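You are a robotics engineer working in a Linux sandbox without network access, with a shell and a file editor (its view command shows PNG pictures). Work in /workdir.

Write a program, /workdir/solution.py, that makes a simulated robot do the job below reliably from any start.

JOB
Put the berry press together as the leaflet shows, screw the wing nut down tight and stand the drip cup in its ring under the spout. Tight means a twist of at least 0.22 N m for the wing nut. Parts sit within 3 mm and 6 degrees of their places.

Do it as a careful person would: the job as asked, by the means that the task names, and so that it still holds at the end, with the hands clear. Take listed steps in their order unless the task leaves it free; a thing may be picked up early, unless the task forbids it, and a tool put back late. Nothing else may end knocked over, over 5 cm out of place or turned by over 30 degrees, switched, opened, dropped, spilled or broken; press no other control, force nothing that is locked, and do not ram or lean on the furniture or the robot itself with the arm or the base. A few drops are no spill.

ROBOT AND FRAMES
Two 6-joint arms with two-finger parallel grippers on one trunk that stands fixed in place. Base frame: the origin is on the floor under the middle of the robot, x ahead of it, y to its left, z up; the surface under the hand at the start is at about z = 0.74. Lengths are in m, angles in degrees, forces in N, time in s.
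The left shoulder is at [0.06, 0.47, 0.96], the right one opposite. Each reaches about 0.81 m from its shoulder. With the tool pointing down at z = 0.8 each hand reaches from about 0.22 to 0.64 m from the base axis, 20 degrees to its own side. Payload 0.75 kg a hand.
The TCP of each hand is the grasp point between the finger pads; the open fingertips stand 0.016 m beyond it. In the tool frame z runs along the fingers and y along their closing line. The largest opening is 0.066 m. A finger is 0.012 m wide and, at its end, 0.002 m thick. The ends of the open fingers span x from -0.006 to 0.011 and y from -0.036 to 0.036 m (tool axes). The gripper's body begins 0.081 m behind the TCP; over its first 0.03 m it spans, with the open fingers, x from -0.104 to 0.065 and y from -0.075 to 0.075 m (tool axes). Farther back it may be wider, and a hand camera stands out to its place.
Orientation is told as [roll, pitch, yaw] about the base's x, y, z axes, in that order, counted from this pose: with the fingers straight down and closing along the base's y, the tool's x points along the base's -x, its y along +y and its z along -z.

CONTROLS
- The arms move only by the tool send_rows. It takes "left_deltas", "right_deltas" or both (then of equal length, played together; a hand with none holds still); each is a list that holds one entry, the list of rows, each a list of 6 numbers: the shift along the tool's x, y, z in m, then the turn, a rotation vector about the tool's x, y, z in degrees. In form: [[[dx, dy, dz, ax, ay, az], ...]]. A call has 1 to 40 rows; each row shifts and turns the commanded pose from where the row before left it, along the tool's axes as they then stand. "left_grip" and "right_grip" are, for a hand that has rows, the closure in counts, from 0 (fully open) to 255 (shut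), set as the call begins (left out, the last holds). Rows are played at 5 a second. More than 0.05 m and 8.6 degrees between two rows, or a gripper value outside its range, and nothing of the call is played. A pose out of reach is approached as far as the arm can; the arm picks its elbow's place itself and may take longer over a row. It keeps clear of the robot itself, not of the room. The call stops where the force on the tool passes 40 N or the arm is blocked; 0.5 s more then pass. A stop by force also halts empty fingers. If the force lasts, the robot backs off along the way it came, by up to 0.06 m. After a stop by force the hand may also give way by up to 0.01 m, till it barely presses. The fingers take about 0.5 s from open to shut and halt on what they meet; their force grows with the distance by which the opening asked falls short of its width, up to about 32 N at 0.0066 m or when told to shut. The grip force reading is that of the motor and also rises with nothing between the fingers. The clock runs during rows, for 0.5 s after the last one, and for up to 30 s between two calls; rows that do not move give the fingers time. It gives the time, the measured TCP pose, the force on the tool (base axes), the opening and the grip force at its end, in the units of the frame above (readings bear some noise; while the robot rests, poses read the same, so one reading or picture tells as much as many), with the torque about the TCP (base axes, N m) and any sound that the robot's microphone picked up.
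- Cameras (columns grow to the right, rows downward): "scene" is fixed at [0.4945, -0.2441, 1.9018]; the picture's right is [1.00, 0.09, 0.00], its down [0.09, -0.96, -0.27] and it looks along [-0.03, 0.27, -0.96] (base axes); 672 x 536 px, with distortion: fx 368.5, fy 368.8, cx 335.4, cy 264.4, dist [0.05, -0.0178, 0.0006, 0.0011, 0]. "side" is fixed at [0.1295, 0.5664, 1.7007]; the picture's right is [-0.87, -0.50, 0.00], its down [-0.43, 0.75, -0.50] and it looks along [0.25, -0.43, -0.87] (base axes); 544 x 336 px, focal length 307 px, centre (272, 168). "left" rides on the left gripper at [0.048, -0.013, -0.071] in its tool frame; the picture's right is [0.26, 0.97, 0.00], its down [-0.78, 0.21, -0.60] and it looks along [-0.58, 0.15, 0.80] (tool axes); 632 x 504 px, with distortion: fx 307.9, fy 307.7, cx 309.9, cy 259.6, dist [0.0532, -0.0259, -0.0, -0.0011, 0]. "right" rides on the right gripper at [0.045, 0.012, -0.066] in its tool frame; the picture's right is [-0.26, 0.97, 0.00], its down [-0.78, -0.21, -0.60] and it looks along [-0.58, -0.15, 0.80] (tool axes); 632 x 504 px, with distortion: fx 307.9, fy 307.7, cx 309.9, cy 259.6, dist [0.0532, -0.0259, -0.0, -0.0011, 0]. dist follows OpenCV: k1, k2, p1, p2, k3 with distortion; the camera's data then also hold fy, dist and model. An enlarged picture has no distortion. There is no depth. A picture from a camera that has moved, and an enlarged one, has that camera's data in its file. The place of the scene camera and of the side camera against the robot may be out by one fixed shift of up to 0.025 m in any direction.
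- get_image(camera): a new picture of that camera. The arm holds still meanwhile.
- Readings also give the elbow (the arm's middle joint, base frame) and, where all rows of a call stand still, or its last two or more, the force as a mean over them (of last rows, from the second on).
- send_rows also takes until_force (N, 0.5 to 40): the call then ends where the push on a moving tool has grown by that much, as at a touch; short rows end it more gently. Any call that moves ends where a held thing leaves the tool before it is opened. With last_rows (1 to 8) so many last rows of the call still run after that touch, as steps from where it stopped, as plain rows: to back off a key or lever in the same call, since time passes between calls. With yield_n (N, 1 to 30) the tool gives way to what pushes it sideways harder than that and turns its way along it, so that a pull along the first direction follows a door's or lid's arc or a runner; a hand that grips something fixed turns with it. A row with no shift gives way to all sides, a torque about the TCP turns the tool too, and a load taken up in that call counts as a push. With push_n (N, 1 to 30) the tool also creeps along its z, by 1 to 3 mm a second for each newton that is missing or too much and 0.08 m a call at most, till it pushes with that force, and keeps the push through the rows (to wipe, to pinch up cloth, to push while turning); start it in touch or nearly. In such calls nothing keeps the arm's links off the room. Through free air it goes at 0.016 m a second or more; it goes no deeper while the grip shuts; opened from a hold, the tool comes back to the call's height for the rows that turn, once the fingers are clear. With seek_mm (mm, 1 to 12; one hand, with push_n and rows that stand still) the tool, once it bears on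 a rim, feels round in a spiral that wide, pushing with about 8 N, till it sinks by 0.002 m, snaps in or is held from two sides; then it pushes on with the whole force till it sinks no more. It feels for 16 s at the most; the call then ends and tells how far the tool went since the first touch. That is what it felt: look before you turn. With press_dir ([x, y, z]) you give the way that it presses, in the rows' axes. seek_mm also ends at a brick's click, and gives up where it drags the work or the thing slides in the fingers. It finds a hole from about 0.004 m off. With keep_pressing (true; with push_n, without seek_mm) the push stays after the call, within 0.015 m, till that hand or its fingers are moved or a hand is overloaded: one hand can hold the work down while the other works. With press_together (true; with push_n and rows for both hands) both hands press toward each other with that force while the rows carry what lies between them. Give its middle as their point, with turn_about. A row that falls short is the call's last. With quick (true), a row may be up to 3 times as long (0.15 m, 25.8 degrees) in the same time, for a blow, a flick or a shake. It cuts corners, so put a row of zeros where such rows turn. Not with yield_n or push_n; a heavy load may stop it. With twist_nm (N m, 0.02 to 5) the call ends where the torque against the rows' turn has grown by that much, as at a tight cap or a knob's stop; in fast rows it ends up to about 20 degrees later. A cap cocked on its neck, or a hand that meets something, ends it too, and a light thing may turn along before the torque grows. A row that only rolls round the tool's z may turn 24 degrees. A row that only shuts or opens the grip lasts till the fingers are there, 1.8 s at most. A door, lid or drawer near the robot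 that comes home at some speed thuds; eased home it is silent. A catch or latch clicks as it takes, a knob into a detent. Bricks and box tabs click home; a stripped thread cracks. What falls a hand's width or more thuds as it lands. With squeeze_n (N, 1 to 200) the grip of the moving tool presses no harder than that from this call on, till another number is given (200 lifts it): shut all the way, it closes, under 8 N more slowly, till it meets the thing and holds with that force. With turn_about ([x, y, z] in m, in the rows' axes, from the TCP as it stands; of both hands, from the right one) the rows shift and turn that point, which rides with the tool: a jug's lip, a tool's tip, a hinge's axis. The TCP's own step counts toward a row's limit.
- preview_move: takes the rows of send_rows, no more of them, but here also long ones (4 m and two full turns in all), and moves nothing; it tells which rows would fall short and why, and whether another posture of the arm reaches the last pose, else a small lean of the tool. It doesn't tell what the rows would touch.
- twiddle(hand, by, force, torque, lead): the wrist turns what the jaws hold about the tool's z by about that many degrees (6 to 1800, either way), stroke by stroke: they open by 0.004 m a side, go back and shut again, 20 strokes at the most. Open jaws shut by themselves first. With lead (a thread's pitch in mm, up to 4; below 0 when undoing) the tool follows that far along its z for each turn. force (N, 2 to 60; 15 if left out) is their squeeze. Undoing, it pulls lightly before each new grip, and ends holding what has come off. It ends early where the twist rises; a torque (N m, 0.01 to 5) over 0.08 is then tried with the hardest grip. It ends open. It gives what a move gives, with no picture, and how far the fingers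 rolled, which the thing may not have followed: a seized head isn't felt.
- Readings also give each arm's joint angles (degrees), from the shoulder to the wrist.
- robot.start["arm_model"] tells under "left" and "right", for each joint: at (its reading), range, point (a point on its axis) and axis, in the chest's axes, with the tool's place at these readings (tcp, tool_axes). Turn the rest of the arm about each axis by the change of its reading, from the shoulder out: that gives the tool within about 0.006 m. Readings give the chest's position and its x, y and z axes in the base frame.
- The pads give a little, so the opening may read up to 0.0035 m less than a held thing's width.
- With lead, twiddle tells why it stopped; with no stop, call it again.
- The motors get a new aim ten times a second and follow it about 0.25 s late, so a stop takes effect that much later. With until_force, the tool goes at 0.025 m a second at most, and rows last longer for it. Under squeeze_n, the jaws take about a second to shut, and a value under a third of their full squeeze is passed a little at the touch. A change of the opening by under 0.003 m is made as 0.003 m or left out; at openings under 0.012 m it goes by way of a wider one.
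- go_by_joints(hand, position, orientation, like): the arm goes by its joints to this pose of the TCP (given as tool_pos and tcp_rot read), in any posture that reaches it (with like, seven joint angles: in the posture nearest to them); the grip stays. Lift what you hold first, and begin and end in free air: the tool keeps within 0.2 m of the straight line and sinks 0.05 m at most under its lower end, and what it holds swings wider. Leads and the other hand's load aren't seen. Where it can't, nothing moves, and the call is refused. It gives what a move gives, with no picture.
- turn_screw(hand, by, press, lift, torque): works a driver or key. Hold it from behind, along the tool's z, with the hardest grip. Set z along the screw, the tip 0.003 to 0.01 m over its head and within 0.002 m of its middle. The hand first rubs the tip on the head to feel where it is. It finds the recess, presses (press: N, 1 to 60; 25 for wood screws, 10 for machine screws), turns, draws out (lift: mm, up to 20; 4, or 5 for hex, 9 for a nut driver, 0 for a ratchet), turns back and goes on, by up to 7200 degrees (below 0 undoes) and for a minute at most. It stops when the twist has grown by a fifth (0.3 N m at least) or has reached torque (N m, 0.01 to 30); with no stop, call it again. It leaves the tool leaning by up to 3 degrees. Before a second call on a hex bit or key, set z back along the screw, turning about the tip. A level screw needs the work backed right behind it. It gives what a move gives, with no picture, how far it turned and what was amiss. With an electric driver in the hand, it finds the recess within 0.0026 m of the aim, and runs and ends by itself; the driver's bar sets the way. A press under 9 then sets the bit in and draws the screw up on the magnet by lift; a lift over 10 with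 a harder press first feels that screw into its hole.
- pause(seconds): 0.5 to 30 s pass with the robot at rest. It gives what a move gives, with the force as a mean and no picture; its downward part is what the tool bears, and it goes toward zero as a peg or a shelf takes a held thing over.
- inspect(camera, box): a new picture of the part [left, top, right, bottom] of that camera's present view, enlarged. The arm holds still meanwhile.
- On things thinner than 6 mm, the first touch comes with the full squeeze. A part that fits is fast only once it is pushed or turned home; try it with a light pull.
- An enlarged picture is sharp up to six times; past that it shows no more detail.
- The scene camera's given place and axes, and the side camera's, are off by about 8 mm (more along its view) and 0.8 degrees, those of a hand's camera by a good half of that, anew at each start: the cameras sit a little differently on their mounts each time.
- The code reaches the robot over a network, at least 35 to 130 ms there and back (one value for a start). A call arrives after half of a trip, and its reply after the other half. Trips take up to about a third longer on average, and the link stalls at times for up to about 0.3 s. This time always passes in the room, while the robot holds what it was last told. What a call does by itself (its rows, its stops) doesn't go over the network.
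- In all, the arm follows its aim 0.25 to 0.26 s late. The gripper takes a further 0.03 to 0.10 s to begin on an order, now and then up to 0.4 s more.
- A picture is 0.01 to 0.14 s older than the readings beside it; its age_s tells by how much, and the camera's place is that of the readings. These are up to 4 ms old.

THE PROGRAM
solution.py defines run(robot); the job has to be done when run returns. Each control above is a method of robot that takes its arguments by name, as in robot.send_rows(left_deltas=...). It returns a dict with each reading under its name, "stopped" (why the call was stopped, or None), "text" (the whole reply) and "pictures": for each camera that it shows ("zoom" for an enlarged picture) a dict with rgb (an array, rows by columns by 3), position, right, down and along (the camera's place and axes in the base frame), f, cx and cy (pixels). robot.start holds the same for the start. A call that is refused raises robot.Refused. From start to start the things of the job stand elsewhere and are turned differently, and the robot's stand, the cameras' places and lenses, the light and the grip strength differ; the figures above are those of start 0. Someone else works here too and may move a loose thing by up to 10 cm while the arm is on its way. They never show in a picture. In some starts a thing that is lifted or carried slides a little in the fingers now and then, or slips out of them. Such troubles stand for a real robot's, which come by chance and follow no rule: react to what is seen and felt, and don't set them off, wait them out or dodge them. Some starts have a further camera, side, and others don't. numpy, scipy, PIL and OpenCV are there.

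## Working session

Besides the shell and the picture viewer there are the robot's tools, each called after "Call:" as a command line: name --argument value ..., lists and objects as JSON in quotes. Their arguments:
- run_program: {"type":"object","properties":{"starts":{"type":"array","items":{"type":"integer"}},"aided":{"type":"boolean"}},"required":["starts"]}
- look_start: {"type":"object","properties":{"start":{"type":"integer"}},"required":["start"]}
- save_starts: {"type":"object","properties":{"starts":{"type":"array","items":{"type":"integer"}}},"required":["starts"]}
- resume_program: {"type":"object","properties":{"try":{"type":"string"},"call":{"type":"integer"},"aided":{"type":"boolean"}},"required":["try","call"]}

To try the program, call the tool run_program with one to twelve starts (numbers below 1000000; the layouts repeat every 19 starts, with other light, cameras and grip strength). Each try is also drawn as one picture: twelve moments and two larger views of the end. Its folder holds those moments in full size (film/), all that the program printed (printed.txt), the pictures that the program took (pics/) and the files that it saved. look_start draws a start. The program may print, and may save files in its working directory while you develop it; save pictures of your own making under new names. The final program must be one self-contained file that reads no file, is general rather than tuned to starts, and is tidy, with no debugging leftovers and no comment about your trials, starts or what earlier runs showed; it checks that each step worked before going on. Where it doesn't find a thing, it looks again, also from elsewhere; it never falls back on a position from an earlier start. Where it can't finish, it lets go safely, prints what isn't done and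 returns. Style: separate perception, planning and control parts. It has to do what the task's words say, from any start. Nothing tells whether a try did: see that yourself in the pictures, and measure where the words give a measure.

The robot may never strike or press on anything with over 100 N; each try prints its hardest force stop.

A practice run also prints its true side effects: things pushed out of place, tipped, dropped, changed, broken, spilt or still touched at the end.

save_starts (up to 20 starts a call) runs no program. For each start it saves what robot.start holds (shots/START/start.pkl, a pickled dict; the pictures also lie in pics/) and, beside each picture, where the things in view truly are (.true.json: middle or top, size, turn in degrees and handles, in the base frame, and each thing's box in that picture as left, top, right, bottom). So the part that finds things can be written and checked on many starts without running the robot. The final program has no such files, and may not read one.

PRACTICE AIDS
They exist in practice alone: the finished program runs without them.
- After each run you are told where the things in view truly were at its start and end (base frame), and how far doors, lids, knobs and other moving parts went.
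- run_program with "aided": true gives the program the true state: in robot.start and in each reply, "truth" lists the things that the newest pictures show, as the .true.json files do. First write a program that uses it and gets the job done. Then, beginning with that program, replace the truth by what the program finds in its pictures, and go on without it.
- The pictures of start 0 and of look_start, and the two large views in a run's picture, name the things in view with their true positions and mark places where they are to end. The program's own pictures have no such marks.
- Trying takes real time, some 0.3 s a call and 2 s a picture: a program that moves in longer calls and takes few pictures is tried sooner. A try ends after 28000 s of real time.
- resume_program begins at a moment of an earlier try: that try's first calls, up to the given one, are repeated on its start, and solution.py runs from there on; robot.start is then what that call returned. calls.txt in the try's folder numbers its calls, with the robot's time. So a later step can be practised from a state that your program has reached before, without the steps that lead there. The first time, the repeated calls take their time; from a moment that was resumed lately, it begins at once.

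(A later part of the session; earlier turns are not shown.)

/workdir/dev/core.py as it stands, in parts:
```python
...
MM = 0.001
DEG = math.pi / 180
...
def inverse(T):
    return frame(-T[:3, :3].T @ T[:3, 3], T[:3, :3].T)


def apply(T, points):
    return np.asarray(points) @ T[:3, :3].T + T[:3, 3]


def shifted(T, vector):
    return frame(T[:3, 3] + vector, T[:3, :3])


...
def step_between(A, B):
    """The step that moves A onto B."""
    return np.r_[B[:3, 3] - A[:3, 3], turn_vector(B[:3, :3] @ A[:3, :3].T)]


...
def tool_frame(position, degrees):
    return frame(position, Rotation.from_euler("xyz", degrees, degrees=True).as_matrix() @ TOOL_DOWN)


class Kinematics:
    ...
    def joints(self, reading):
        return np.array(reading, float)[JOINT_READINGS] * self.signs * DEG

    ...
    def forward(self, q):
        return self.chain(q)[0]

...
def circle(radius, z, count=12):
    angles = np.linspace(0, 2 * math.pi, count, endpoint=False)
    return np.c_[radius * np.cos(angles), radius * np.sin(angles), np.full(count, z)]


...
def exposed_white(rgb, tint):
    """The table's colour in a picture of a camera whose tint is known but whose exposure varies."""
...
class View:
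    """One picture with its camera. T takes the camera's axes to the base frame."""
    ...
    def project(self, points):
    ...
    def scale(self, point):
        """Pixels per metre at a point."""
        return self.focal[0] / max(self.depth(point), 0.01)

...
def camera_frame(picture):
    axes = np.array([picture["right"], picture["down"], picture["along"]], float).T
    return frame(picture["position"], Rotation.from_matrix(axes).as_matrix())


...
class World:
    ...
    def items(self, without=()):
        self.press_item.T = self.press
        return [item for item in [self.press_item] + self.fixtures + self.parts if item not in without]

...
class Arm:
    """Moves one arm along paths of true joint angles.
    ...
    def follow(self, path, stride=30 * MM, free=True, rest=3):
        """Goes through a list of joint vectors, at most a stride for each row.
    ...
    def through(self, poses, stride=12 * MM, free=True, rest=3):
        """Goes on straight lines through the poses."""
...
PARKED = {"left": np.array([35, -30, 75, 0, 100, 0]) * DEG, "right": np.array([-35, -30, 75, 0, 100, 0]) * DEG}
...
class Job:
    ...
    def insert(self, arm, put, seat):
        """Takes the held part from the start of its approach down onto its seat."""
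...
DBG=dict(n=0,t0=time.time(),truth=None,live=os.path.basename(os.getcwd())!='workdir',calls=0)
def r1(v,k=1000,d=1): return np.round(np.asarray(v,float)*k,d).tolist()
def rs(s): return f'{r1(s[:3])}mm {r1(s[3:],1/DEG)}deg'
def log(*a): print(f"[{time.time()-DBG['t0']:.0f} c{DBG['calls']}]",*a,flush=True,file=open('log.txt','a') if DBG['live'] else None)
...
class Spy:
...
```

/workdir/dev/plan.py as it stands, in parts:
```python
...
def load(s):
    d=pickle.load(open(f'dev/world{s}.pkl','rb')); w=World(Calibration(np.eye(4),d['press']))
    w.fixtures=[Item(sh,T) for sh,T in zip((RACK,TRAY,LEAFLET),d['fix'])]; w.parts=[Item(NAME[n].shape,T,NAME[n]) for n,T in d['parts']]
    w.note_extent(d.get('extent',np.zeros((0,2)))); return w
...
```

```bash
cd /workdir; cat dev/dbg.py; cat dev/stat.py; ls dev; cat > /tmp/a.py <<'E'
import sys; sys.path.insert(0,'dev')
import pickle, cv2, numpy as np
k=pickle.load(open('runs/034_start31/k0062_look.pkl','rb'))
print(k.keys(), k['truth'] is None)
im=k['raw']; cv2.imwrite('/tmp/v.jpg', cv2.resize(im[...,::-1],None,fx=1.6,fy=1.6,interpolation=cv2.INTER_CUBIC))
E
python3 /tmp/a.py
```

```text
import pickle, time, os
DBG=dict(n=0,t0=time.time(),truth=None,live=os.path.basename(os.getcwd())!='workdir',calls=0)
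def r1(v,k=1000,d=1): return np.round(np.asarray(v,float)*k,d).tolist()
def rs(s): return f'{r1(s[:3])}mm {r1(s[3:],1/DEG)}deg'
def log(*a): print(f"[{time.time()-DBG['t0']:.0f} c{DBG['calls']}]",*a,flush=True,file=open('log.txt','a') if DBG['live'] else None)
def snap(tag,view,items,others=()):
    if not DBG['live']: return
    DBG['n']+=1; im=np.ascontiguousarray(view.raw[:,:,::-1])
    for shape,T in items:
        c=Contour(view,shape,T,others,700)
        for p,cr in zip(c.pixels,c.crease): cv2.circle(im,(int(p[0]*8),int(p[1]*8)),6,(255,255,0) if cr else (0,255,0),-1,cv2.LINE_AA,3)
    s=f"{DBG['n']} c{DBG['calls']} {tag}"; cv2.putText(im,s,(4,18),0,.6,(0,0,0),4); cv2.putText(im,s,(4,18),0,.6,(0,255,255),1)
    cv2.imwrite(f"s{DBG['n']:03d}.jpg",im,[1,85])
def keep(tag,**k):
    if DBG['live']: pickle.dump(k,open(f"k{DBG['calls']:04d}_{tag}.pkl",'wb'))
class Spy:
    def __init__(s,robot): s.r=robot; s.start=robot.start; s.Refused=robot.Refused
    def __getattr__(s,name):
        def f(**k):
            DBG['calls']+=1; r=getattr(s.r,name)(**k)
            if r.get('truth'): DBG['truth']=r['truth']
            if name=='send_rows': DBG['r']=r
            return r
        return f
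NAME={k.name:k for k in KINDS}; NAME['basket stave']=STAVE; NAME['steel hoop']=HOOP
def describe(chain):
    f=lambda T:f"{math.copysign(angle_between(T[:3,2],-Z),T[2,0])/DEG:.0f}"
    def one(h):
        s=h.site; n=('at'+str(r1(s.middle[:2],100,0)).replace('.0','').replace(' ','') if isinstance(s,Item) else s.name.replace('stave ','S')[:5] if s.name else ('lie' if s.seat[2,2]<.5 else 'spot')+str(r1(s.seat[:2,3],100,0)).replace('.0','').replace(' ',''))
        if h.lift is not None and len(h.lift)==1: return f"DRAG o{h.opening*1000:.0f} {n}:{h.hand[0]} {h.cost:.1f} r{np.linalg.norm((h.pose[:3,3]-s.middle)[:2])*1000:.0f} t{f(h.tool(h.pose))} by{r1(h.lift[0][:2],1000,0)}"
        return f"{n}:{h.hand[0]} {h.cost:.1f} w{h.width*1000:.0f}z{apply(h.grasp,PAD)[2]*1000:.0f} t{f(h.tool(h.pose))}"+(f" sk{h.skew/DEG:.0f}" if h.skew else '')+f" o{h.opening*1000:.0f}"+(' up' if h.room@h.tool(h.pose)[:3,2]>-.999 else '')
    return ' > '.join(one(h) for h in chain)
def true_of(kind,point):
    c=[t for t in DBG['truth'] or [] if NAME[t['name']] is kind]
    return min(c,key=lambda t:np.linalg.norm(point-t['centre'])) if c else None
def check_truth(job,part,tag,T=None):
    T=part.T if T is None else T; m=apply(T,part.shape.middle); t=true_of(part.kind,m)
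    if t: log('  TRUE',tag,'est-true',r1(m-t['centre']),'tilt',round(angle_between(T[:3,2],Z)/DEG,1),t['tilt'],'dyaw',round(wrap(heading(T)/DEG-t['yaw'],180),1) if part.kind.fold else '')
class Pk(pickle.Pickler):
    def persistent_id(s,o):
        if isinstance(o,Spy): return 'robot'
        if isinstance(o,(type,Shape,Kind)):
            for k in KINDS:
                if o is k.shape: return 'shape:'+k.name
            for n,v in globals().items():
                if v is o and getattr(o,'__module__',__name__)==__name__: return n
class Upk(pickle.Unpickler):
    def persistent_load(s,n): return s.robot if n=='robot' else NAME[n[6:]].shape if n.startswith('shape:') else globals()[n]
def checkpoint(job,tag='',**extra):
    if not DBG['live']: return
    with open(f"ck{DBG['calls']:04d}_{str(tag).replace(' ','_')}.pkl",'wb') as f: Pk(f).dump((job,extra,DBG['calls']))
def restore(path,robot):
    u=Upk(open(path,'rb')); u.robot=robot; job,extra,DBG['calls']=u.load(); return job,extra
def check_creep(arm,pic):
    d=step_between(arm.read_pose@arm.given_camera,camera_frame(pic))
    DBG['pic']=pic
    if np.linalg.norm(d[:3])>.35*MM: log('  creep',rs(d))
def off(arm,seat): return rs(step_between(np.eye(4),inverse(seat)@arm.pose@inverse(arm.grasp)))
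def keep_look(job,arm,v,press):
    P=arm.pose@inverse(arm.grasp); T=job.world.press if press is None else press.T
    if DBG.get('keep'): keep('look',raw=v.raw,pic={k:x for k,x in DBG['pic'].items() if k!='rgb'},T=v.T,pose=arm.pose,P=P,press=T,kind=arm.held.kind.name,truth=DBG['truth'],opening=arm.opening,tint=job.eyes.tints[arm.name])
    snap('look',v,[(PRESS,T),(arm.held.shape,P)],job.eyes.hiding(arm,[job.world.press_item,arm.held]))
import sys,glob,re,collections
S=collections.defaultdict(list)
for pat in sys.argv[1:]:
  for f in sorted(glob.glob(f'runs/{pat}*/log.txt')):
    key=None;n=0
    for l in open(f):
        m=re.search(r'\] (chain|anew) (.*)',l)
        if m:
            hs=m.group(2).split(' > '); h=hs[1] if m.group(1)=='chain' and len(hs)>1 else hs[0]
            g=re.search(r'w(\d+)z(\d+) t(-?\d+)',h)
            if g:
                nm=h.split(':')[0]; t=abs(int(g.group(3)))
                key=('S w'+g.group(1)+(' top' if int(g.group(2))>60 else '') if re.match(r'S\d',nm) else nm)+(' t>35' if t>35 else '')
        if '] try ' in l: n+=1
        if '] in ' in l or 'does not go in' in l: S[key].append(n if '] in ' in l else -n); n=0
for k in sorted(S,key=str): print(k,len(S[k]),dict(sorted(collections.Counter(S[k]).items())))
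__pycache__
a.png
armfit.py
armfit0.py
armfit2.py
armobs.pkl
b.png
baseD.pkl
baseD2.pkl
basefit.py
build.py
bundle.py
colors.py
cols.pkl
core.py
dbg.py
det.py
det0.png
det1.png
det10.png
det11.png
det12.png
det13.png
det14.png
det15.png
det16.png
det17.png
det18.png
det2.png
det3.png
det4.png
det5.png
det6.png
det7.png
det8.png
det9.png
dimfit.py
dry.py
e_ahead.py
e_cal.py
e_crank.py
e_full.py
e_ins.py
e_mosaic.py
e_nut.py
e_parts.py
e_stack.py
e_step.py
e_zoom.py
e_zoom2.py
ed.py
exp.py
ff.py
fingerfit.py
fits.pkl
grid.py
hv.py
kin.py
lag.py
lag2.py
lg.sh
lib0.py
m.py
m0.png
m1.png
m2.png
m3.png
m4.png
mont.py
mos.py
mos0.pkl
mos1.pkl
mos10.pkl
mos11.pkl
mos12.pkl
mos13.pkl
mos14.pkl
mos15.pkl
mos16.pkl
mos17.pkl
mos18.pkl
mos2.pkl
mos3.pkl
mos4.pkl
mos5.pkl
mos6.pkl
mos7.pkl
mos8.pkl
mos9.pkl
pa.sh
partfit.py
pc.py
plan.py
reach.py
rect.py
remos.py
sfit.py
sn.py
stat.py
stavefit.py
t.py
t2.py
t3.py
t4.py
top.py
tt.py
viz.py
why.py
world0.pkl
world1.pkl
world10.pkl
world11.pkl
world12.pkl
world13.pkl
world14.pkl
world15.pkl
world16.pkl
world17.pkl
world18.pkl
world2.pkl
world3.pkl
world4.pkl
world5.pkl
world6.pkl
world7.pkl
world8.pkl
world9.pkl
worlds.py
z2.py
z3.py
z4.py
dict_keys(['raw', 'pic', 'T', 'pose', 'P', 'press', 'kind', 'truth', 'opening', 'tint']) True
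```

View /tmp/v.jpg

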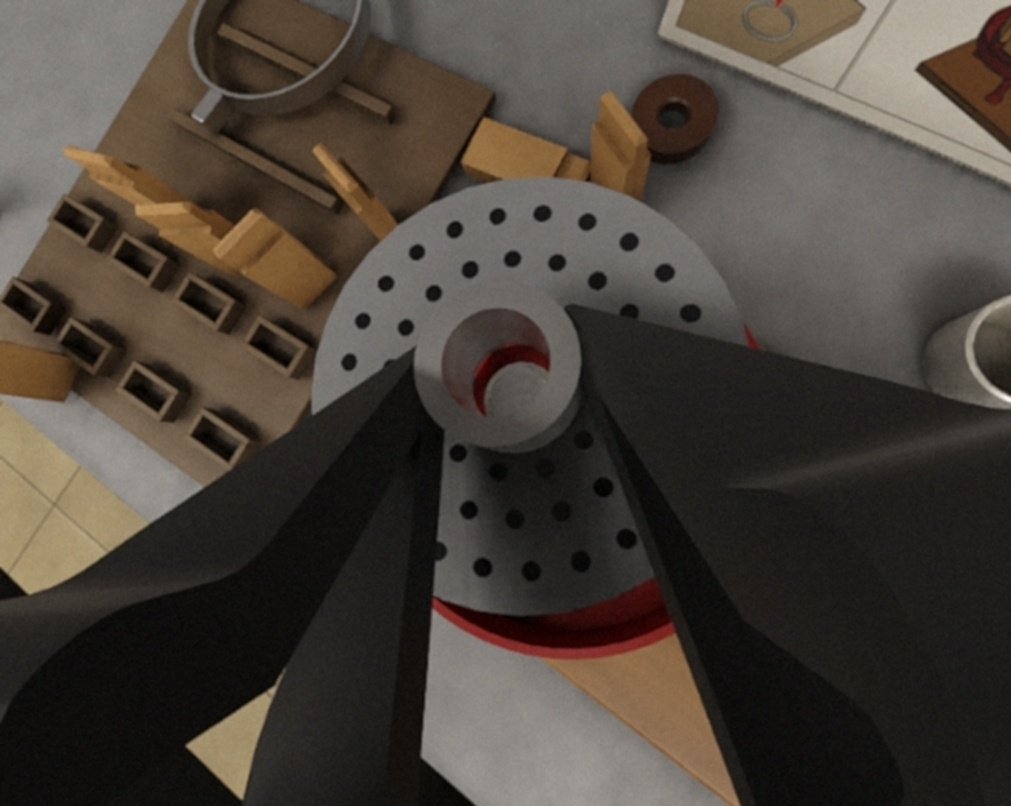

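```bash
cd /workdir; cat > /tmp/a.py <<'E'
import sys; sys.path.insert(0,'dev')
from core import *
import pickle
ims=[]
for n in ('0059','0062','0101','0177'):
    k=pickle.load(open(f'runs/034_start31/k{n}_look.pkl','rb'))
    v=View(dict(k['pic'],rgb=k['raw']),exposed_white(k['raw'],k['tint']),k['T'])
    S=6; c=v.project(apply(k['press'],np.array([0,0,0.2064]))).astype(int)
    x0,y0=c[0]-65,c[1]-75
    im=cv2.resize(np.ascontiguousarray(k['raw'][y0:y0+120,x0:x0+120,::-1]),None,fx=S,fy=S,interpolation=cv2.INTER_CUBIC)
    def draw(P,col):
        for p in v.project(P): cv2.circle(im,(int((p[0]-x0+.5)*S),int((p[1]-y0+.5)*S)),2,col,-1)
    draw(apply(k['press'],circle(6.5*MM,0.2064,40)),(0,255,0)); draw(apply(k['press'],circle(7.9*MM,0.204,40)),(255,255,0))
    for z in (0.022,0.003): draw(apply(k['P'],circle(8.4*MM,z,40)),(0,255,255))
    draw(apply(k['P'],circle(13*MM,.022,50)),(0,255,255))
    ims.append(im); print(v.scale(apply(k['press'],np.array([0,0,0.2064])))/1000, r1(v.T[:3,:2].T,1,2))
cv2.imwrite('/tmp/v.jpg',np.vstack([np.hstack(ims[:2]),np.hstack(ims[2:])]))
E
python3 /tmp/a.py
```

```text
2.78309980259779 [[0.55, -0.81, -0.18], [-0.83, -0.54, -0.11]]
3.0741196612264856 [[0.55, -0.82, -0.18], [-0.83, -0.54, -0.13]]
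2.828818111762191 [[0.55, -0.81, -0.19], [-0.83, -0.53, -0.15]]
2.876570546941387 [[0.34, -0.92, -0.2], [-0.92, -0.29, -0.25]]
```

View /tmp/v.jpg

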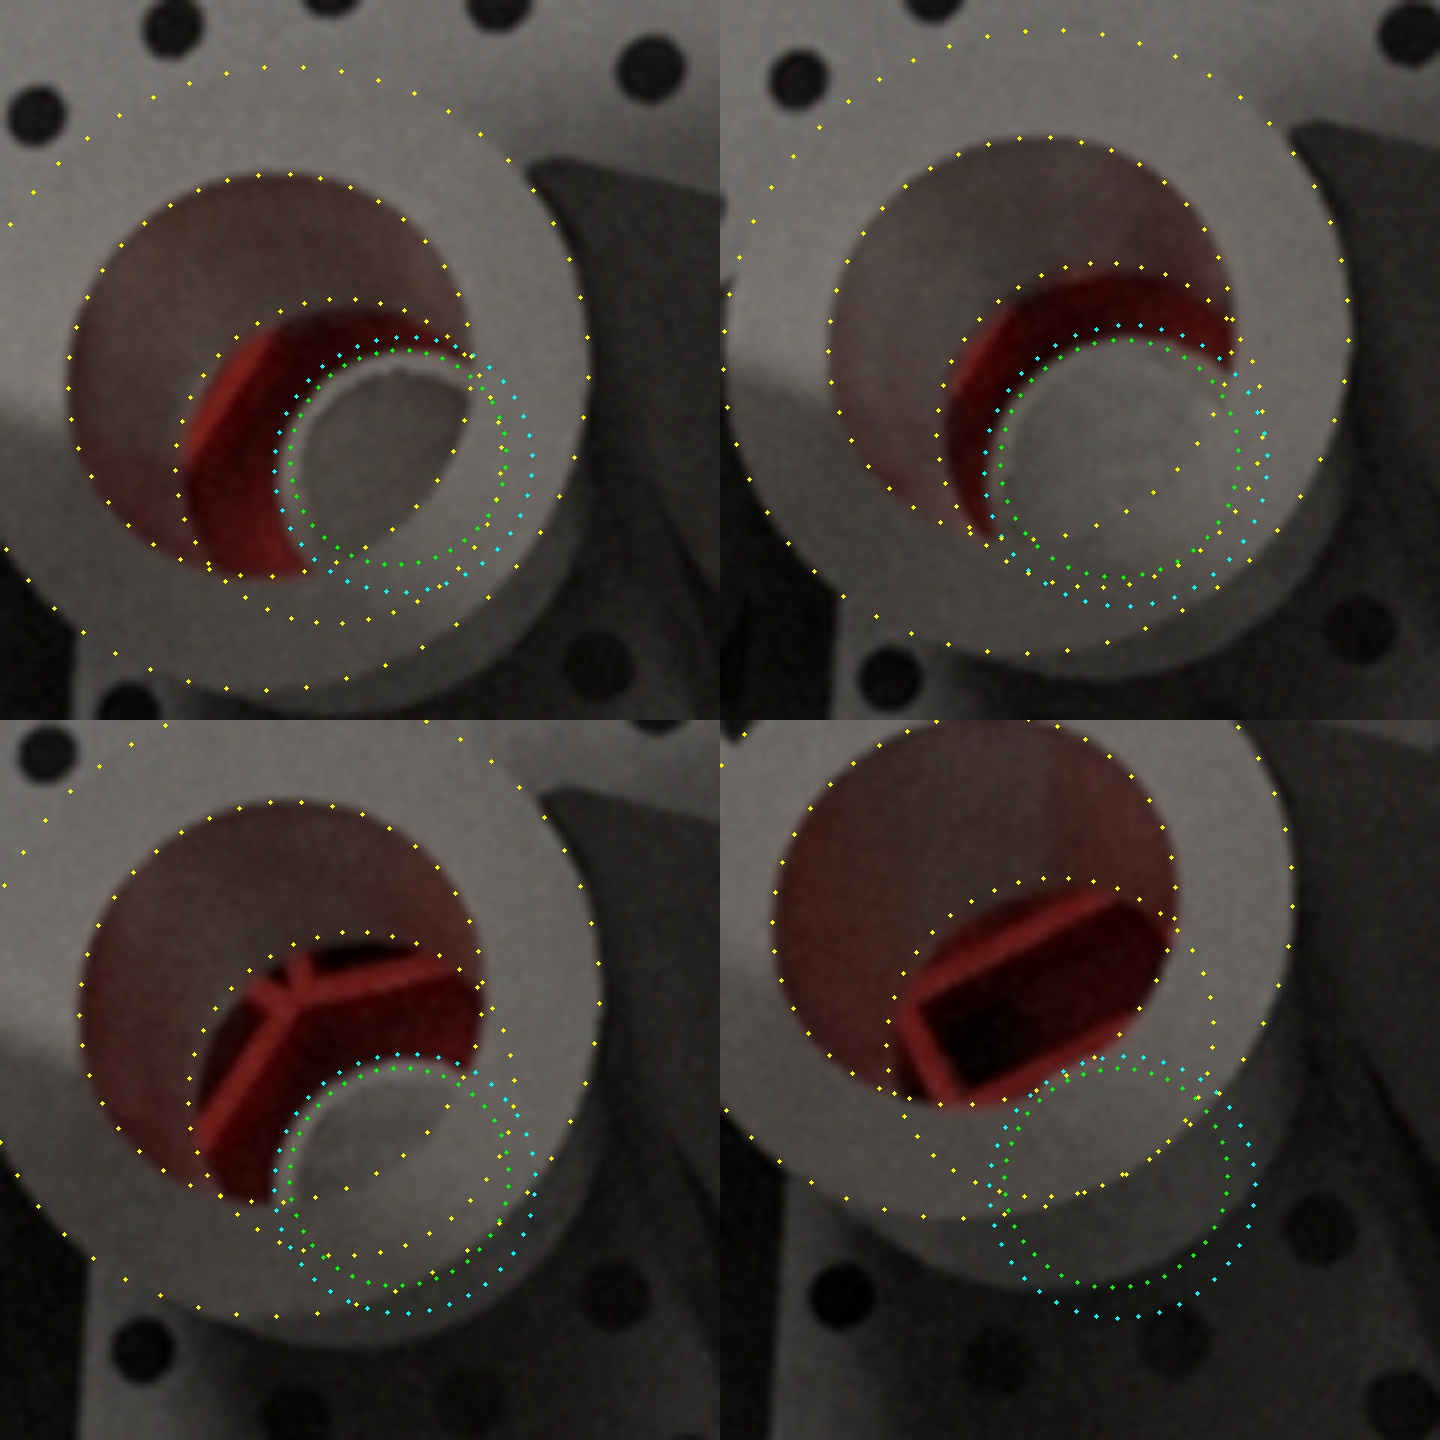

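```bash
cd /workdir; for d in runs/029* runs/030* runs/032* runs/034*; do echo $d $(grep -c creep $d/log.txt) $(grep -c "\] held" $d/log.txt); done; grep creep runs/034_start30/log.txt | head; head -c 1500 runs/034_start31/calls.txt; ls runs/034_start31/pics | head
```

```text
runs/029_start23 107 47
runs/029_start33 105 43
runs/029_start35 84 39
runs/029_start37 82 28
runs/030_start24 107 44
runs/030_start38 97 37
runs/030_start39 71 18
runs/030_start40 47 18
runs/030_start41 98 36
runs/032_start25 81 35
runs/032_start26 107 44
runs/032_start27 113 49
runs/032_start29 122 57
runs/032_start47 75 34
runs/034_start30 106 42
runs/034_start31 39 31
runs/034_start32 92 35
runs/034_start34 99 40
runs/034_start36 84 38
[67 c24]   creep [0.2, -0.7, 0.3]mm [-0.0, 0.0, -0.0]deg
[71 c27]   creep [0.1, 1.0, 0.2]mm [-0.0, -0.0, -0.0]deg
[74 c30]   creep [-0.5, 0.4, -0.5]mm [-0.1, -0.1, -0.0]deg
[82 c35]   creep [0.3, -0.3, 0.1]mm [0.1, 0.1, -0.0]deg
[86 c38]   creep [1.1, 0.6, 0.4]mm [-0.1, 0.1, -0.0]deg
[89 c41]   creep [-0.3, 0.4, 0.7]mm [-0.0, -0.1, -0.0]deg
[99 c44]   creep [0.4, 0.4, 0.1]mm [-0.1, -0.1, 0.0]deg
[103 c47]   creep [0.3, 0.2, -0.2]mm [-0.1, -0.0, 0.0]deg
[120 c58]   creep [0.4, -0.2, -0.2]mm [-0.0, 0.0, -0.0]deg
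[123 c61]   creep [0.5, -0.0, -0.1]mm [-0.1, 0.1, 0.0]deg
1 4.4 s send_rows
2 6.4 s send_rows
3 12.2 s send_rows
4 14.2 s send_rows
5 14.3 s get_image
6 14.4 s inspect
7 14.5 s inspect
8 14.6 s inspect
9 14.7 s inspect
10 14.8 s inspect
11 15.0 s inspect
12 15.1 s inspect
13 15.2 s inspect
14 15.3 s inspect
15 15.4 s inspect
16 15.5 s inspect
17 15.6 s inspect
18 15.7 s inspect
19 15.8 s inspect
20 15.9 s inspect
21 16.0 s inspect
22 45.0 s send_rows
23 47.0 s send_rows
24 47.1 s get_image
25 54.0 s send_rows
26 56.4 s send_rows
27 56.5 s get_image
28 65.5 s send_rows
29 69.7 s send_rows
30 72.1 s send_rows
31 72.2 s get_image
32 81.8 s send_rows
33 83.5 s send_rows
34 85.9 s send_rows
35 92.3 s send_rows
36 94.3 s send_rows
37 94.4 s get_image
38 99.6 s send_rows
39 101.6 s send_rows
40 101.7 s get_image
41 106.0 s send_rows
42 108.0 s send_rows
43 108.1 s get_image
44 117.9 s send_rows
45 119.9 s send_rows
46 120.0 s get_image
47 122.0 s send_rows
48 124.2 s send_rows
49 124.2 s get_image
50 126.3 s send_rows
51 128.1 s send_rows
52 129.5 s send_rows
53 130.9 s send_rows
54 133.1 s send_rows
55 135.7 s send_rows
56 143.7 s send_rows
57 145.6 s send_rows
58 147.0 s send_rows
59 147.1 s get_image
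60 149.2 s send_rows
61 150.6 s send_rows
62 150.7 s get_image
63 152.9 s send_rows
64 154.3 s send_rows
65 155.7 s send_rows
66 157.4 s send_rows
67 159.2 s send_rows
68 161.0 s send_rows
69 163.2 s send_rows
70 164.6 s send_rows
71 166.0 s send_rows
72 167.8 s send_rows
73 169.6 s send_rows
74 171.4 s send_rows
75 173.6 s send_rows
76 175000_left.json
000_left.png
000_right.json
000_right.png
000_scene.json
000_scene.png
000_side.json
000_side.png
007_scene.json
007_scene.png
```

Call:
save_starts --starts '[31,30]'

```text
shots/31: start.pkl, pics/000_scene.true.json, pics/000_right.true.json, pics/000_left.true.json, pics/000_side.true.json
shots/30: start.pkl, pics/000_scene.true.json, pics/000_right.true.json, pics/000_left.true.json, pics/000_side.true.json
```

```bash
cd /workdir; cat dev/e_full.py; cat dev/build.py; cat dev/lag2.py | head -40; cat src/15_kinematics.py; grep -n "def tool_frame" -A8 src/10_geometry.py; grep -n "def step_between" -A8 src/10_geometry.py; cat runs/034_start31/pics/000_right.json; ls runs/034_start31/pics | tail -3; python3 - <<'E'
import pickle
s=pickle.load(open('shots/31/start.pkl','rb'))
for k,v in s.items():
    if k not in('pictures','arm_model','text'): print(k,v)
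print({k:v for k,v in s['pictures']['right'].items() if k!='rgb'})
k=pickle.load(open('runs/034_start31/k0062_look.pkl','rb')); print(k['pic'])
E
```

```text
import traceback
plain_run=run
def run(robot):
    DBG['keep']=True
    try: plain_run(Spy(robot))
    except Exception: log(traceback.format_exc()); print('EXC')
    import resource; log('cpu',time.process_time(),'MB',resource.getrusage(0).ru_maxrss/1024)
import glob,sys,re
src='\n\n\n'.join(open(f).read().rstrip('\n') for f in sorted(glob.glob('/workdir/src/*.py')))+'\n'
dbg=open('/workdir/dev/dbg.py').read()
open('/workdir/dev/core.py','w').write(src+'\n\n'+dbg)
if len(sys.argv)>1 and sys.argv[1]=='final':
    open('/workdir/solution.py','w').write(''.join(l for l in src.splitlines(True) if not l.rstrip().endswith('#D')))
elif len(sys.argv)>1:
    open('/workdir/solution.py','w').write(src+'\n\n'+dbg+'\n\n'+'\n\n'.join(open(f).read() for f in sys.argv[1:] if f!='debug'))
import pickle,sys
sys.path.insert(0,'dev')
from core import *
np.set_printoptions(linewidth=160,precision=2,suppress=True,formatter={'float':lambda v:'%6.2f'%v})
S=pickle.load(open('shots/0/start.pkl','rb'))
K={h:Kinematics(S['arm_model'][h],S['chest position']) for h in HANDS}
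M=pickle.load(open(f'runs/006_start7/moves.pkl','rb')); h='left'; k=K[h]; qp=None
for m in M:
    r=m['r']
    if m['h']!=h or h+'_mean force' not in r: continue
    T=tool_frame(r[h+'_tool_pos'],r[h+'_tcp_rot']); q=k.solve(T); J=k.jacobian(q); qc=k.solve(m['cmd'])
    st=inverse(m['cmd'])@T
    print(np.degrees(qc-q),''.join('+' if v>0 else '-' for v in (qc-qp)) if qp is not None else '      ',np.degrees(k.joints(r[h+'_joint angles'])-q),(J[:3].T@np.array(r[h+'_mean force']))[:3],st[:3,3]*1000)
    qp=qc
TOOL_DOWN = np.diag([-1.0, 1.0, -1.0])
JOINT_READINGS = [0, 1, 3, 4, 5, 6]


def tool_frame(position, degrees):
    return frame(position, Rotation.from_euler("xyz", degrees, degrees=True).as_matrix() @ TOOL_DOWN)


class Kinematics:
    """Closed-form kinematics of one arm, measured from the robot's arm model.

    All joint angles are counted so that both arms have the same formulas.
    """

    def __init__(self, model, chest):
        points, axes = np.array(model["point"]), np.array(model["axis"])
        side = np.sign(axes[0, 2])
        self.signs = np.array([side, 1, 1, side, 1, side])
        self.shoulder = points[1] + np.round(chest, 3)
        upper, lower = points[3] - points[1], points[5] - points[3]
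        self.upper, self.lower = np.linalg.norm(upper), np.linalg.norm(lower)
        self.hand = np.linalg.norm(np.array(model["tcp"]) - points[5])
        self.bend = self.joints(model["at"])[2] - angle_between(upper, lower)
        limits = np.sort(np.array(model["range"])[JOINT_READINGS] * self.signs[:, None], axis=1) * DEG
        self.low, self.high = limits[:, 0].copy(), limits[:, 1].copy()
        self.low[2], self.low[4] = self.bend + 8 * DEG, 8 * DEG

    def joints(self, reading):
        return np.array(reading, float)[JOINT_READINGS] * self.signs * DEG

    def chain(self, q):
        """Tool pose, with a point on each joint's axis and the axes."""
        R = turn(Z * q[0])
        elbow = self.shoulder + R @ [math.sin(q[1] + self.bend), 0, math.cos(q[1] + self.bend)] * self.upper
        forearm = R @ turn(Y * (q[1] + q[2]))
        wrist = elbow + forearm[:, 2] * self.lower
        rolled = forearm @ turn(Z * q[3])
        tool = rolled @ turn(Y * q[4]) @ turn(Z * q[5])
        points = np.array([self.shoulder, self.shoulder, elbow, wrist, wrist, wrist])
        axes = np.array([Z, R[:, 1], R[:, 1], forearm[:, 2], rolled[:, 1], tool[:, 2]])
        return frame(wrist + tool[:, 2] * self.hand, tool), points, axes

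    def forward(self, q):
        return self.chain(q)[0]

    def jacobian(self, q):
        T, points, axes = self.chain(q)
        return np.c_[np.cross(axes, T[:3, 3] - points), axes].T

    def solve(self, T):
        """Joint angles (elbow up) for one pose or a stack; nan where the wrist is out of reach."""
        offset = T[..., :3, 3] - T[..., :3, 2] * self.hand - self.shoulder
        swing = np.arctan2(offset[..., 1], offset[..., 0])
        out, span = np.hypot(offset[..., 0], offset[..., 1]), np.linalg.norm(offset, axis=-1)
        cosine = (span ** 2 - self.upper ** 2 - self.lower ** 2) / (2 * self.upper * self.lower)
        fold = np.arccos(np.where(np.abs(cosine) <= 1, cosine, np.nan))
        lean = np.arctan2(out, offset[..., 2]) - np.arctan2(self.lower * np.sin(fold),
                                                             self.upper + self.lower * np.cos(fold))
        cs, ss, cp, sp = np.cos(swing), np.sin(swing), np.cos(lean + fold), np.sin(lean + fold)
        forearm = np.stack([np.stack([cs * cp, ss * cp, -sp], -1), np.stack([-ss, cs, 0 * cs], -1),
                            np.stack([cs * sp, ss * sp, cp], -1)], -2)
        W = forearm @ T[..., :3, :3]
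        return np.stack([swing, lean - self.bend, fold + self.bend, np.arctan2(W[..., 1, 2], W[..., 0, 2]),
                         np.arccos(np.clip(W[..., 2, 2], -1, 1)), np.arctan2(W[..., 2, 1], -W[..., 2, 0])], -1)

    def with_limits(self, low, high):
        """The same arm with its joints' limits moved by these amounts."""
        other = copy.copy(self)
        other.low, other.high = self.low + low, self.high + high
        return other

    def outreach(self, q):
        """How far the wrist is ahead of the axis of the first joint."""
        return self.upper * np.sin(q[..., 1] + self.bend) + self.lower * np.sin(q[..., 1] + q[..., 2])

    def margin(self, q):
        """Least distance of any joint from its limit; -1 for a pose out of reach."""
        return np.nan_to_num(np.minimum(q - self.low, self.high - q).min(-1), nan=-1.0)
69:def step_between(A, B):
70-    """The step that moves A onto B."""
71-    return np.r_[B[:3, 3] - A[:3, 3], turn_vector(B[:3, :3] @ A[:3, :3].T)]
72-
73-
74-def turned_about(T, point, vector):
75-    R = turn(vector)
76-    return frame(point + R @ (T[:3, 3] - point), R @ T[:3, :3])
77-
{"position": [0.3004, -0.0475, 1.0983], "right": [0.2513, 0.9678, -0.0127], "down": [0.7823, -0.1955, 0.5915], "along": [0.57, -0.1586, -0.8063], "f": 307.9, "cx": 309.9, "cy": 259.6, "fy": 307.7, "dist": [0.0532, -0.0259, -0.0, -0.0011, 0], "model": "radial", "age_s": 0.026}538_right.png
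556_right.json
556_right.png
stopped None
time_s 0.0
left_tool_pos [0.3539, 0.2228, 1.0583]
left_tcp_rot [0.5, 0.6, -0.1]
left_contact_force [0.4, -0.1, -0.5]
left_wrist_torque [0.0, 0.03, -0.01]
left_width 0.066
left_gripper_force 0.0
left_joint angles [40.1, 5.2, 0.0, 83.9, 0.0, 91.7, 40.0]
left_elbow [0.1258, 0.4139, 1.2529]
right_tool_pos [0.3475, -0.0613, 1.026]
right_tcp_rot [-0.6, 0.6, 0.3]
right_contact_force [0.7, 1.1, 1.1]
right_wrist_torque [-0.03, 0.04, 0.03]
right_width 0.066
right_gripper_force 0.0
right_joint angles [54.8, 30.9, 0.0, 51.6, 0.2, 98.4, 54.5]
right_elbow [0.1779, -0.3019, 1.1871]
chest position [-0.0001, -0.0001, 0.9601]
chest axes [[1.0, 0.0, 0.0], [0.0, 1.0, 0.0], [0.0, 0.0, 1.0]]
{'position': array([ 0.3004, -0.0475,  1.0983]), 'right': array([ 0.2513,  0.9678, -0.0127]), 'down': array([ 0.7823, -0.1955,  0.5915]), 'along': array([ 0.57  , -0.1586, -0.8063]), 'f': 307.9, 'cx': 309.9, 'cy': 259.6, 'fy': 307.7, 'dist': array([ 0.0532, -0.0259, -0.    , -0.0011,  0.    ]), 'model': 'radial', 'age_s': 0.026}
{'position': array([0.4309, 0.092 , 1.0575]), 'right': array([ 0.547 , -0.8017, -0.2409]), 'down': array([-0.8369, -0.5306, -0.1344]), 'along': array([-0.02  ,  0.2751, -0.9612]), 'f': 307.9, 'cx': 309.9, 'cy': 259.6, 'fy': 307.7, 'dist': array([ 0.0532, -0.0259, -0.    , -0.0011,  0.    ]), 'model': 'radial', 'age_s': 0.02}
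```

```bash
cd /workdir; cat > dev/e_creep.py <<'E'
def run(robot):
    spy=Spy(robot); arm=Arm(spy,'right'); other=Arm(spy,'left')
    other.follow([other.q - np.array([0, 8, 0, 0, 0, 0]) * DEG, PARKED['left']])
    out=[]
    T0=arm.pose
    def rd(r): return tool_frame(r['right_tool_pos'],r['right_tcp_rot'])
    def probe(tag):
        A=arm.read_pose; r0=DBG['r']
        g=spy.get_image(camera='right'); B=camera_frame(g['pictures']['right'])@inverse(arm.given_camera)
        if tag=='a': log(list(g.keys()), g['text'])
        p=spy.pause(seconds=1.5); C=rd(p)
        g2=spy.get_image(camera='right'); D=camera_frame(g2['pictures']['right'])@inverse(arm.given_camera)
        F=arm.kin.forward(arm.kin.joints(p['right_joint angles']))
        log(tag,r1(arm.q,1/DEG,0),'pic-read',rs(step_between(A,B)),'| pause-read',rs(step_between(A,C)),'| pic2-pic',rs(step_between(B,D)),'| fk-read',rs(step_between(C,F)))
        out.append(dict(tag=tag,A=A,B=B,C=C,D=D,j=p['right_joint angles'],cmd=arm.command,pic={k:v for k,v in g2['pictures']['right'].items() if k!='rgb'},p={k:v for k,v in p.items() if k!='pictures'}))
    arm.through([shifted(T0,10*MM*Z)]); probe('a')
    arm.through([shifted(T0,-10*MM*Z)]); probe('b')
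    for k,q in enumerate(([52,28,70,13,63,-3],[77,30,70,-52,47,169],[41,15,101,94,36,71],[60,30,60,0,60,-90],[30,10,90,0,80,90],[30,10,90,0,80,0],[55,35,45,20,60,0])):
        arm.follow([np.array(q)*DEG]); probe(f'q{k}')
        arm.through([shifted(arm.aimed_pose,10*MM*Z)]); probe(f'q{k} up')
        arm.through([shifted(arm.aimed_pose,-10*MM*Z)]); probe(f'q{k} down')
    pickle.dump(out,open('creep.pkl','wb'))
E
python3 dev/build.py dev/e_creep.py
```

```text
(no output)
```

Call:
run_program --starts '[31]'

```text
start 31: the program ran to its end; ended at 131 s after 101 calls; force stops 0; side effects: none; picture: runs/036_start31/film.png
truly, at the start (base frame, m): sieve disc middle [0.321, -0.189, 0.759], turned 174.0 degrees; basket stave middle [0.335, 0.604, 0.779], turned 45.0 degrees; basket stave middle [0.286, 0.439, 0.787], turned 104.0 degrees; basket stave middle [0.429, 0.424, 0.787], turned 15.0 degrees; basket stave middle [0.427, 0.362, 0.787], turned 32.0 degrees; basket stave middle [0.437, 0.316, 0.787], turned -103.0 degrees; basket stave middle [0.492, 0.289, 0.787], turned -16.0 degrees; basket stave middle [0.575, 0.237, 0.747], turned 140.0 degrees; basket stave middle [0.584, 0.177, 0.779], turned -25.0 degrees; steel hoop middle [0.574, 0.439, 0.76], turned 0.0 degrees; press plate middle [0.443, -0.133, 0.778], turned 176.0 degrees; spacer block middle [0.642, 0.174, 0.745], turned 82.0 degrees; spacer block middle [0.586, -0.302, 0.753], turned -5.0 degrees; thrust washer middle [0.431, -0.31, 0.76], turned -88.0 degrees; drip cup middle [0.595, -0.038, 0.757], turned -164.0 degrees; wing nut middle [0.64, -0.151, 0.752], turned 87.0 degrees
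truly, at the end (base frame, m): sieve disc middle [0.321, -0.189, 0.759], turned 174.0 degrees; basket stave middle [0.335, 0.604, 0.779], turned 45.0 degrees; basket stave middle [0.286, 0.439, 0.787], turned 104.0 degrees; basket stave middle [0.429, 0.424, 0.787], turned 15.0 degrees; basket stave middle [0.427, 0.362, 0.787], turned 32.0 degrees; basket stave middle [0.437, 0.316, 0.787], turned -103.0 degrees; basket stave middle [0.492, 0.289, 0.787], turned -16.0 degrees; basket stave middle [0.575, 0.237, 0.747], turned 140.0 degrees; basket stave middle [0.584, 0.177, 0.779], turned -25.0 degrees; steel hoop middle [0.574, 0.439, 0.76], turned 0.0 degrees; press plate middle [0.443, -0.133, 0.778], turned 176.0 degrees; spacer block middle [0.642, 0.174, 0.745], turned 82.0 degrees; spacer block middle [0.586, -0.302, 0.753], turned -5.0 degrees; thrust washer middle [0.431, -0.31, 0.76], turned -88.0 degrees; drip cup middle [0.595, -0.038, 0.757], turned -164.0 degrees; wing nut middle [0.64, -0.151, 0.752], turned 87.0 degrees
```

```bash
cd /workdir; cat runs/036_start31/log.txt | cut -c1-260
```

```text
[3 c4] ['stopped', 'text', 'taken', 'pictures'] taken
[4 c6] a [55.0, 32.0, 49.0, 0.0, 101.0, 55.0] pic-read [-0.1, -0.1, -0.4]mm [0.0, 0.0, 0.0]deg | pause-read [0.2, 0.2, -0.2]mm [0.0, 0.0, 0.0]deg | pic2-pic [0.1, 0.2, -0.1]mm [-0.0, -0.0, -0.0]deg | fk-read [0.1, -0.1, -0.5]mm [-0.1, 0.1, 0.0]deg
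[6 c10] b [55.0, 31.0, 54.0, 0.0, 96.0, 55.0] pic-read [-0.1, 0.0, -0.4]mm [0.0, -0.0, 0.0]deg | pause-read [-0.1, -0.1, 0.3]mm [0.0, -0.1, -0.0]deg | pic2-pic [0.0, -0.2, 0.3]mm [0.0, -0.0, -0.0]deg | fk-read [0.2, -0.4, 0.0]mm [-0.0, 0.1, 0.0]deg
[9 c15] q0 [52.0, 28.0, 71.0, 13.0, 62.0, -3.0] pic-read [0.5, 0.2, -0.3]mm [-0.0, 0.0, -0.0]deg | pause-read [-0.1, -0.2, 0.3]mm [0.0, 0.0, -0.1]deg | pic2-pic [-0.1, -0.1, 0.3]mm [0.0, -0.0, -0.0]deg | fk-read [-0.3, 0.3, 0.1]mm [0.0, 0.1, 0.1]deg
[11 c19] q0 up [52.0, 28.0, 68.0, 13.0, 65.0, -2.0] pic-read [0.5, 0.3, -0.3]mm [-0.0, -0.0, 0.0]deg | pause-read [0.1, 0.0, 1.0]mm [0.1, -0.1, -0.0]deg | pic2-pic [0.1, 0.2, 0.8]mm [0.0, -0.1, 0.0]deg | fk-read [0.5, -0.2, 0.4]mm [-0.0, -0.0, 0.0]deg
[13 c23] q0 down [52.0, 28.0, 70.0, 13.0, 63.0, -3.0] pic-read [0.3, 0.5, -0.6]mm [-0.0, 0.0, 0.1]deg | pause-read [-0.2, -0.3, -0.9]mm [-0.1, 0.1, 0.0]deg | pic2-pic [-0.0, -0.1, -0.6]mm [-0.0, 0.0, -0.0]deg | fk-read [-0.2, 0.0, 0.2]mm [-0.0, 0.0, 0.1]deg
[17 c28] q1 [77.0, 30.0, 70.0, -52.0, 47.0, 169.0] pic-read [0.4, 1.3, -0.2]mm [-0.0, -0.0, 0.0]deg | pause-read [-0.1, 0.1, -0.3]mm [0.0, 0.0, 0.0]deg | pic2-pic [-0.1, 0.1, -0.3]mm [-0.0, -0.0, 0.0]deg | fk-read [-0.2, 0.1, 0.7]mm [0.1, 0.0, 0.0]deg
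[18 c32] q1 up [77.0, 30.0, 68.0, -51.0, 48.0, 167.0] pic-read [0.4, 1.3, -0.1]mm [-0.0, -0.1, 0.1]deg | pause-read [0.0, 0.2, 0.9]mm [0.1, -0.0, -0.0]deg | pic2-pic [-0.1, 0.1, 0.9]mm [0.1, -0.0, -0.0]deg | fk-read [-0.5, -0.1, 0.6]mm [-0.0, 0.0, 0.0]deg
[20 c36] q1 down [77.0, 30.0, 70.0, -52.0, 47.0, 169.0] pic-read [0.9, 1.3, -0.3]mm [0.0, -0.0, 0.0]deg | pause-read [-0.1, 0.0, -0.3]mm [-0.0, 0.1, 0.0]deg | pic2-pic [-0.5, 0.1, -0.6]mm [-0.1, 0.0, 0.0]deg | fk-read [-0.2, 0.3, -0.0]mm [-0.0, -0.1, 0.1]deg
[23 c41] q2 [41.0, 15.0, 101.0, 94.0, 36.0, 71.0] pic-read [0.2, 1.8, 0.7]mm [0.1, -0.1, -0.0]deg | pause-read [-0.1, -0.3, 0.2]mm [0.0, 0.0, 0.0]deg | pic2-pic [-0.2, -0.3, 0.2]mm [0.0, -0.0, -0.0]deg | fk-read [-0.2, 0.2, 0.6]mm [0.1, -0.1, 0.0]deg
[25 c45] q2 up [41.0, 14.0, 100.0, 91.0, 36.0, 75.0] pic-read [-0.1, 1.6, 0.7]mm [0.1, -0.1, -0.0]deg | pause-read [0.2, 0.0, 0.9]mm [0.1, -0.1, -0.1]deg | pic2-pic [0.4, 0.1, 1.1]mm [0.1, -0.1, -0.0]deg | fk-read [-0.4, 0.1, 0.1]mm [0.1, -0.0, 0.1]deg
[27 c49] q2 down [41.0, 15.0, 102.0, 95.0, 36.0, 70.0] pic-read [0.1, 1.8, 0.7]mm [0.0, -0.0, -0.0]deg | pause-read [-0.2, 0.1, -0.5]mm [-0.1, 0.1, -0.0]deg | pic2-pic [-0.3, 0.0, -0.5]mm [-0.0, 0.1, 0.0]deg | fk-read [0.2, -0.2, -0.1]mm [0.0, -0.1, 0.0]deg
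[32 c54] q3 [60.0, 30.0, 59.0, -1.0, 61.0, -90.0] pic-read [1.1, 1.1, -0.0]mm [-0.0, -0.2, -0.0]deg | pause-read [0.1, 0.2, 0.1]mm [0.0, -0.1, 0.0]deg | pic2-pic [0.0, 0.2, 0.1]mm [0.0, -0.0, 0.0]deg | fk-read [-0.3, -0.3, -0.1]mm [-0.1, 0.0, 0.0]deg
[34 c58] q3 up [60.0, 30.0, 58.0, -0.0, 62.0, -90.0] pic-read [1.0, 1.3, 0.1]mm [0.0, -0.1, 0.0]deg | pause-read [0.0, 0.1, 0.8]mm [0.1, -0.0, 0.0]deg | pic2-pic [-0.1, -0.1, 1.1]mm [0.1, -0.0, -0.0]deg | fk-read [0.3, -0.2, -0.3]mm [-0.0, -0.0, 0.0]deg
[36 c62] q3 down [60.0, 30.0, 61.0, -0.0, 59.0, -90.0] pic-read [0.9, 1.4, 0.0]mm [-0.0, -0.1, 0.0]deg | pause-read [-0.1, -0.1, 0.4]mm [0.1, -0.1, -0.0]deg | pic2-pic [-0.1, -0.2, 0.3]mm [0.0, -0.0, 0.0]deg | fk-read [0.3, -0.2, -0.0]mm [-0.0, -0.0, 0.0]deg
[41 c67] q4 [30.0, 10.0, 90.0, 0.0, 80.0, 90.0] pic-read [-0.6, 0.5, -0.4]mm [0.1, -0.0, 0.0]deg | pause-read [-0.4, -0.4, 0.2]mm [0.0, 0.0, 0.0]deg | pic2-pic [-0.3, -0.4, 0.3]mm [-0.0, 0.0, -0.0]deg | fk-read [-0.1, 0.3, 0.1]mm [0.1, 0.0, 0.1]deg
[43 c71] q4 up [30.0, 10.0, 88.0, 0.0, 82.0, 90.0] pic-read [-0.5, 0.5, -0.5]mm [0.1, 0.0, -0.0]deg | pause-read [0.1, 0.0, 0.6]mm [0.1, -0.1, -0.0]deg | pic2-pic [0.3, 0.3, 0.8]mm [0.0, -0.1, -0.0]deg | fk-read [0.0, -0.1, 0.1]mm [0.1, 0.0, -0.0]deg
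[46 c75] q4 down [30.0, 10.0, 90.0, 0.0, 80.0, 90.0] pic-read [-0.3, 0.3, -0.5]mm [0.0, -0.0, -0.0]deg | pause-read [-0.1, -0.1, -0.5]mm [-0.1, 0.1, -0.0]deg | pic2-pic [-0.1, -0.0, -0.4]mm [-0.0, 0.1, 0.0]deg | fk-read [0.3, 0.1, 0.1]mm [0.1, -0.1, -0.0]deg
[49 c80] q5 [30.0, 10.0, 91.0, 1.0, 80.0, -0.0] pic-read [0.4, -0.0, -0.2]mm [-0.1, 0.0, 0.0]deg | pause-read [-0.2, -0.1, -0.4]mm [-0.1, 0.1, -0.0]deg | pic2-pic [-0.1, -0.1, -0.3]mm [-0.0, 0.0, -0.0]deg | fk-read [0.0, -0.0, 0.3]mm [-0.0, -0.0, 0.1]deg
[51 c84] q5 up [30.0, 9.0, 88.0, -0.0, 82.0, 0.0] pic-read [0.2, -0.0, -0.4]mm [-0.0, 0.1, -0.0]deg | pause-read [0.4, 0.0, 0.9]mm [0.0, -0.1, -0.0]deg | pic2-pic [0.3, 0.3, 0.8]mm [0.0, -0.1, 0.0]deg | fk-read [-0.3, 0.0, -0.7]mm [-0.1, 0.2, -0.0]deg
[53 c88] q5 down [30.0, 10.0, 90.0, -0.0, 80.0, -0.0] pic-read [-0.0, -0.3, -0.2]mm [-0.0, 0.0, 0.1]deg | pause-read [-0.1, -0.1, -0.5]mm [-0.1, 0.1, 0.1]deg | pic2-pic [-0.0, -0.0, -0.4]mm [-0.0, 0.0, 0.0]deg | fk-read [-0.5, -0.2, 0.1]mm [0.0, 0.0, 0.0]deg
[57 c93] q6 [55.0, 35.0, 45.0, 20.0, 60.0, 0.0] pic-read [0.7, 0.8, -0.4]mm [-0.0, -0.0, -0.0]deg | pause-read [0.2, 0.3, 0.2]mm [0.1, -0.1, -0.1]deg | pic2-pic [0.1, 0.2, 0.2]mm [0.1, -0.0, -0.0]deg | fk-read [0.5, -0.0, -0.1]mm [-0.0, 0.0, 0.1]deg
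[59 c97] q6 up [55.0, 36.0, 41.0, 20.0, 63.0, 1.0] pic-read [0.7, 1.0, -0.4]mm [-0.0, -0.0, 0.0]deg | pause-read [0.0, 0.1, 0.0]mm [0.0, 0.0, 0.0]deg | pic2-pic [-0.0, 0.1, 0.0]mm [0.0, 0.0, 0.0]deg | fk-read [0.2, -0.3, 0.3]mm [0.0, 0.0, 0.1]deg
[61 c101] q6 down [55.0, 35.0, 46.0, 20.0, 60.0, -0.0] pic-read [0.6, 1.0, -0.3]mm [-0.1, -0.0, -0.0]deg | pause-read [-0.1, -0.1, 0.8]mm [0.0, 0.0, 0.0]deg | pic2-pic [-0.1, -0.2, 0.8]mm [0.1, -0.0, -0.0]deg | fk-read [0.2, -0.2, -0.4]mm [-0.1, 0.0, -0.0]deg
```

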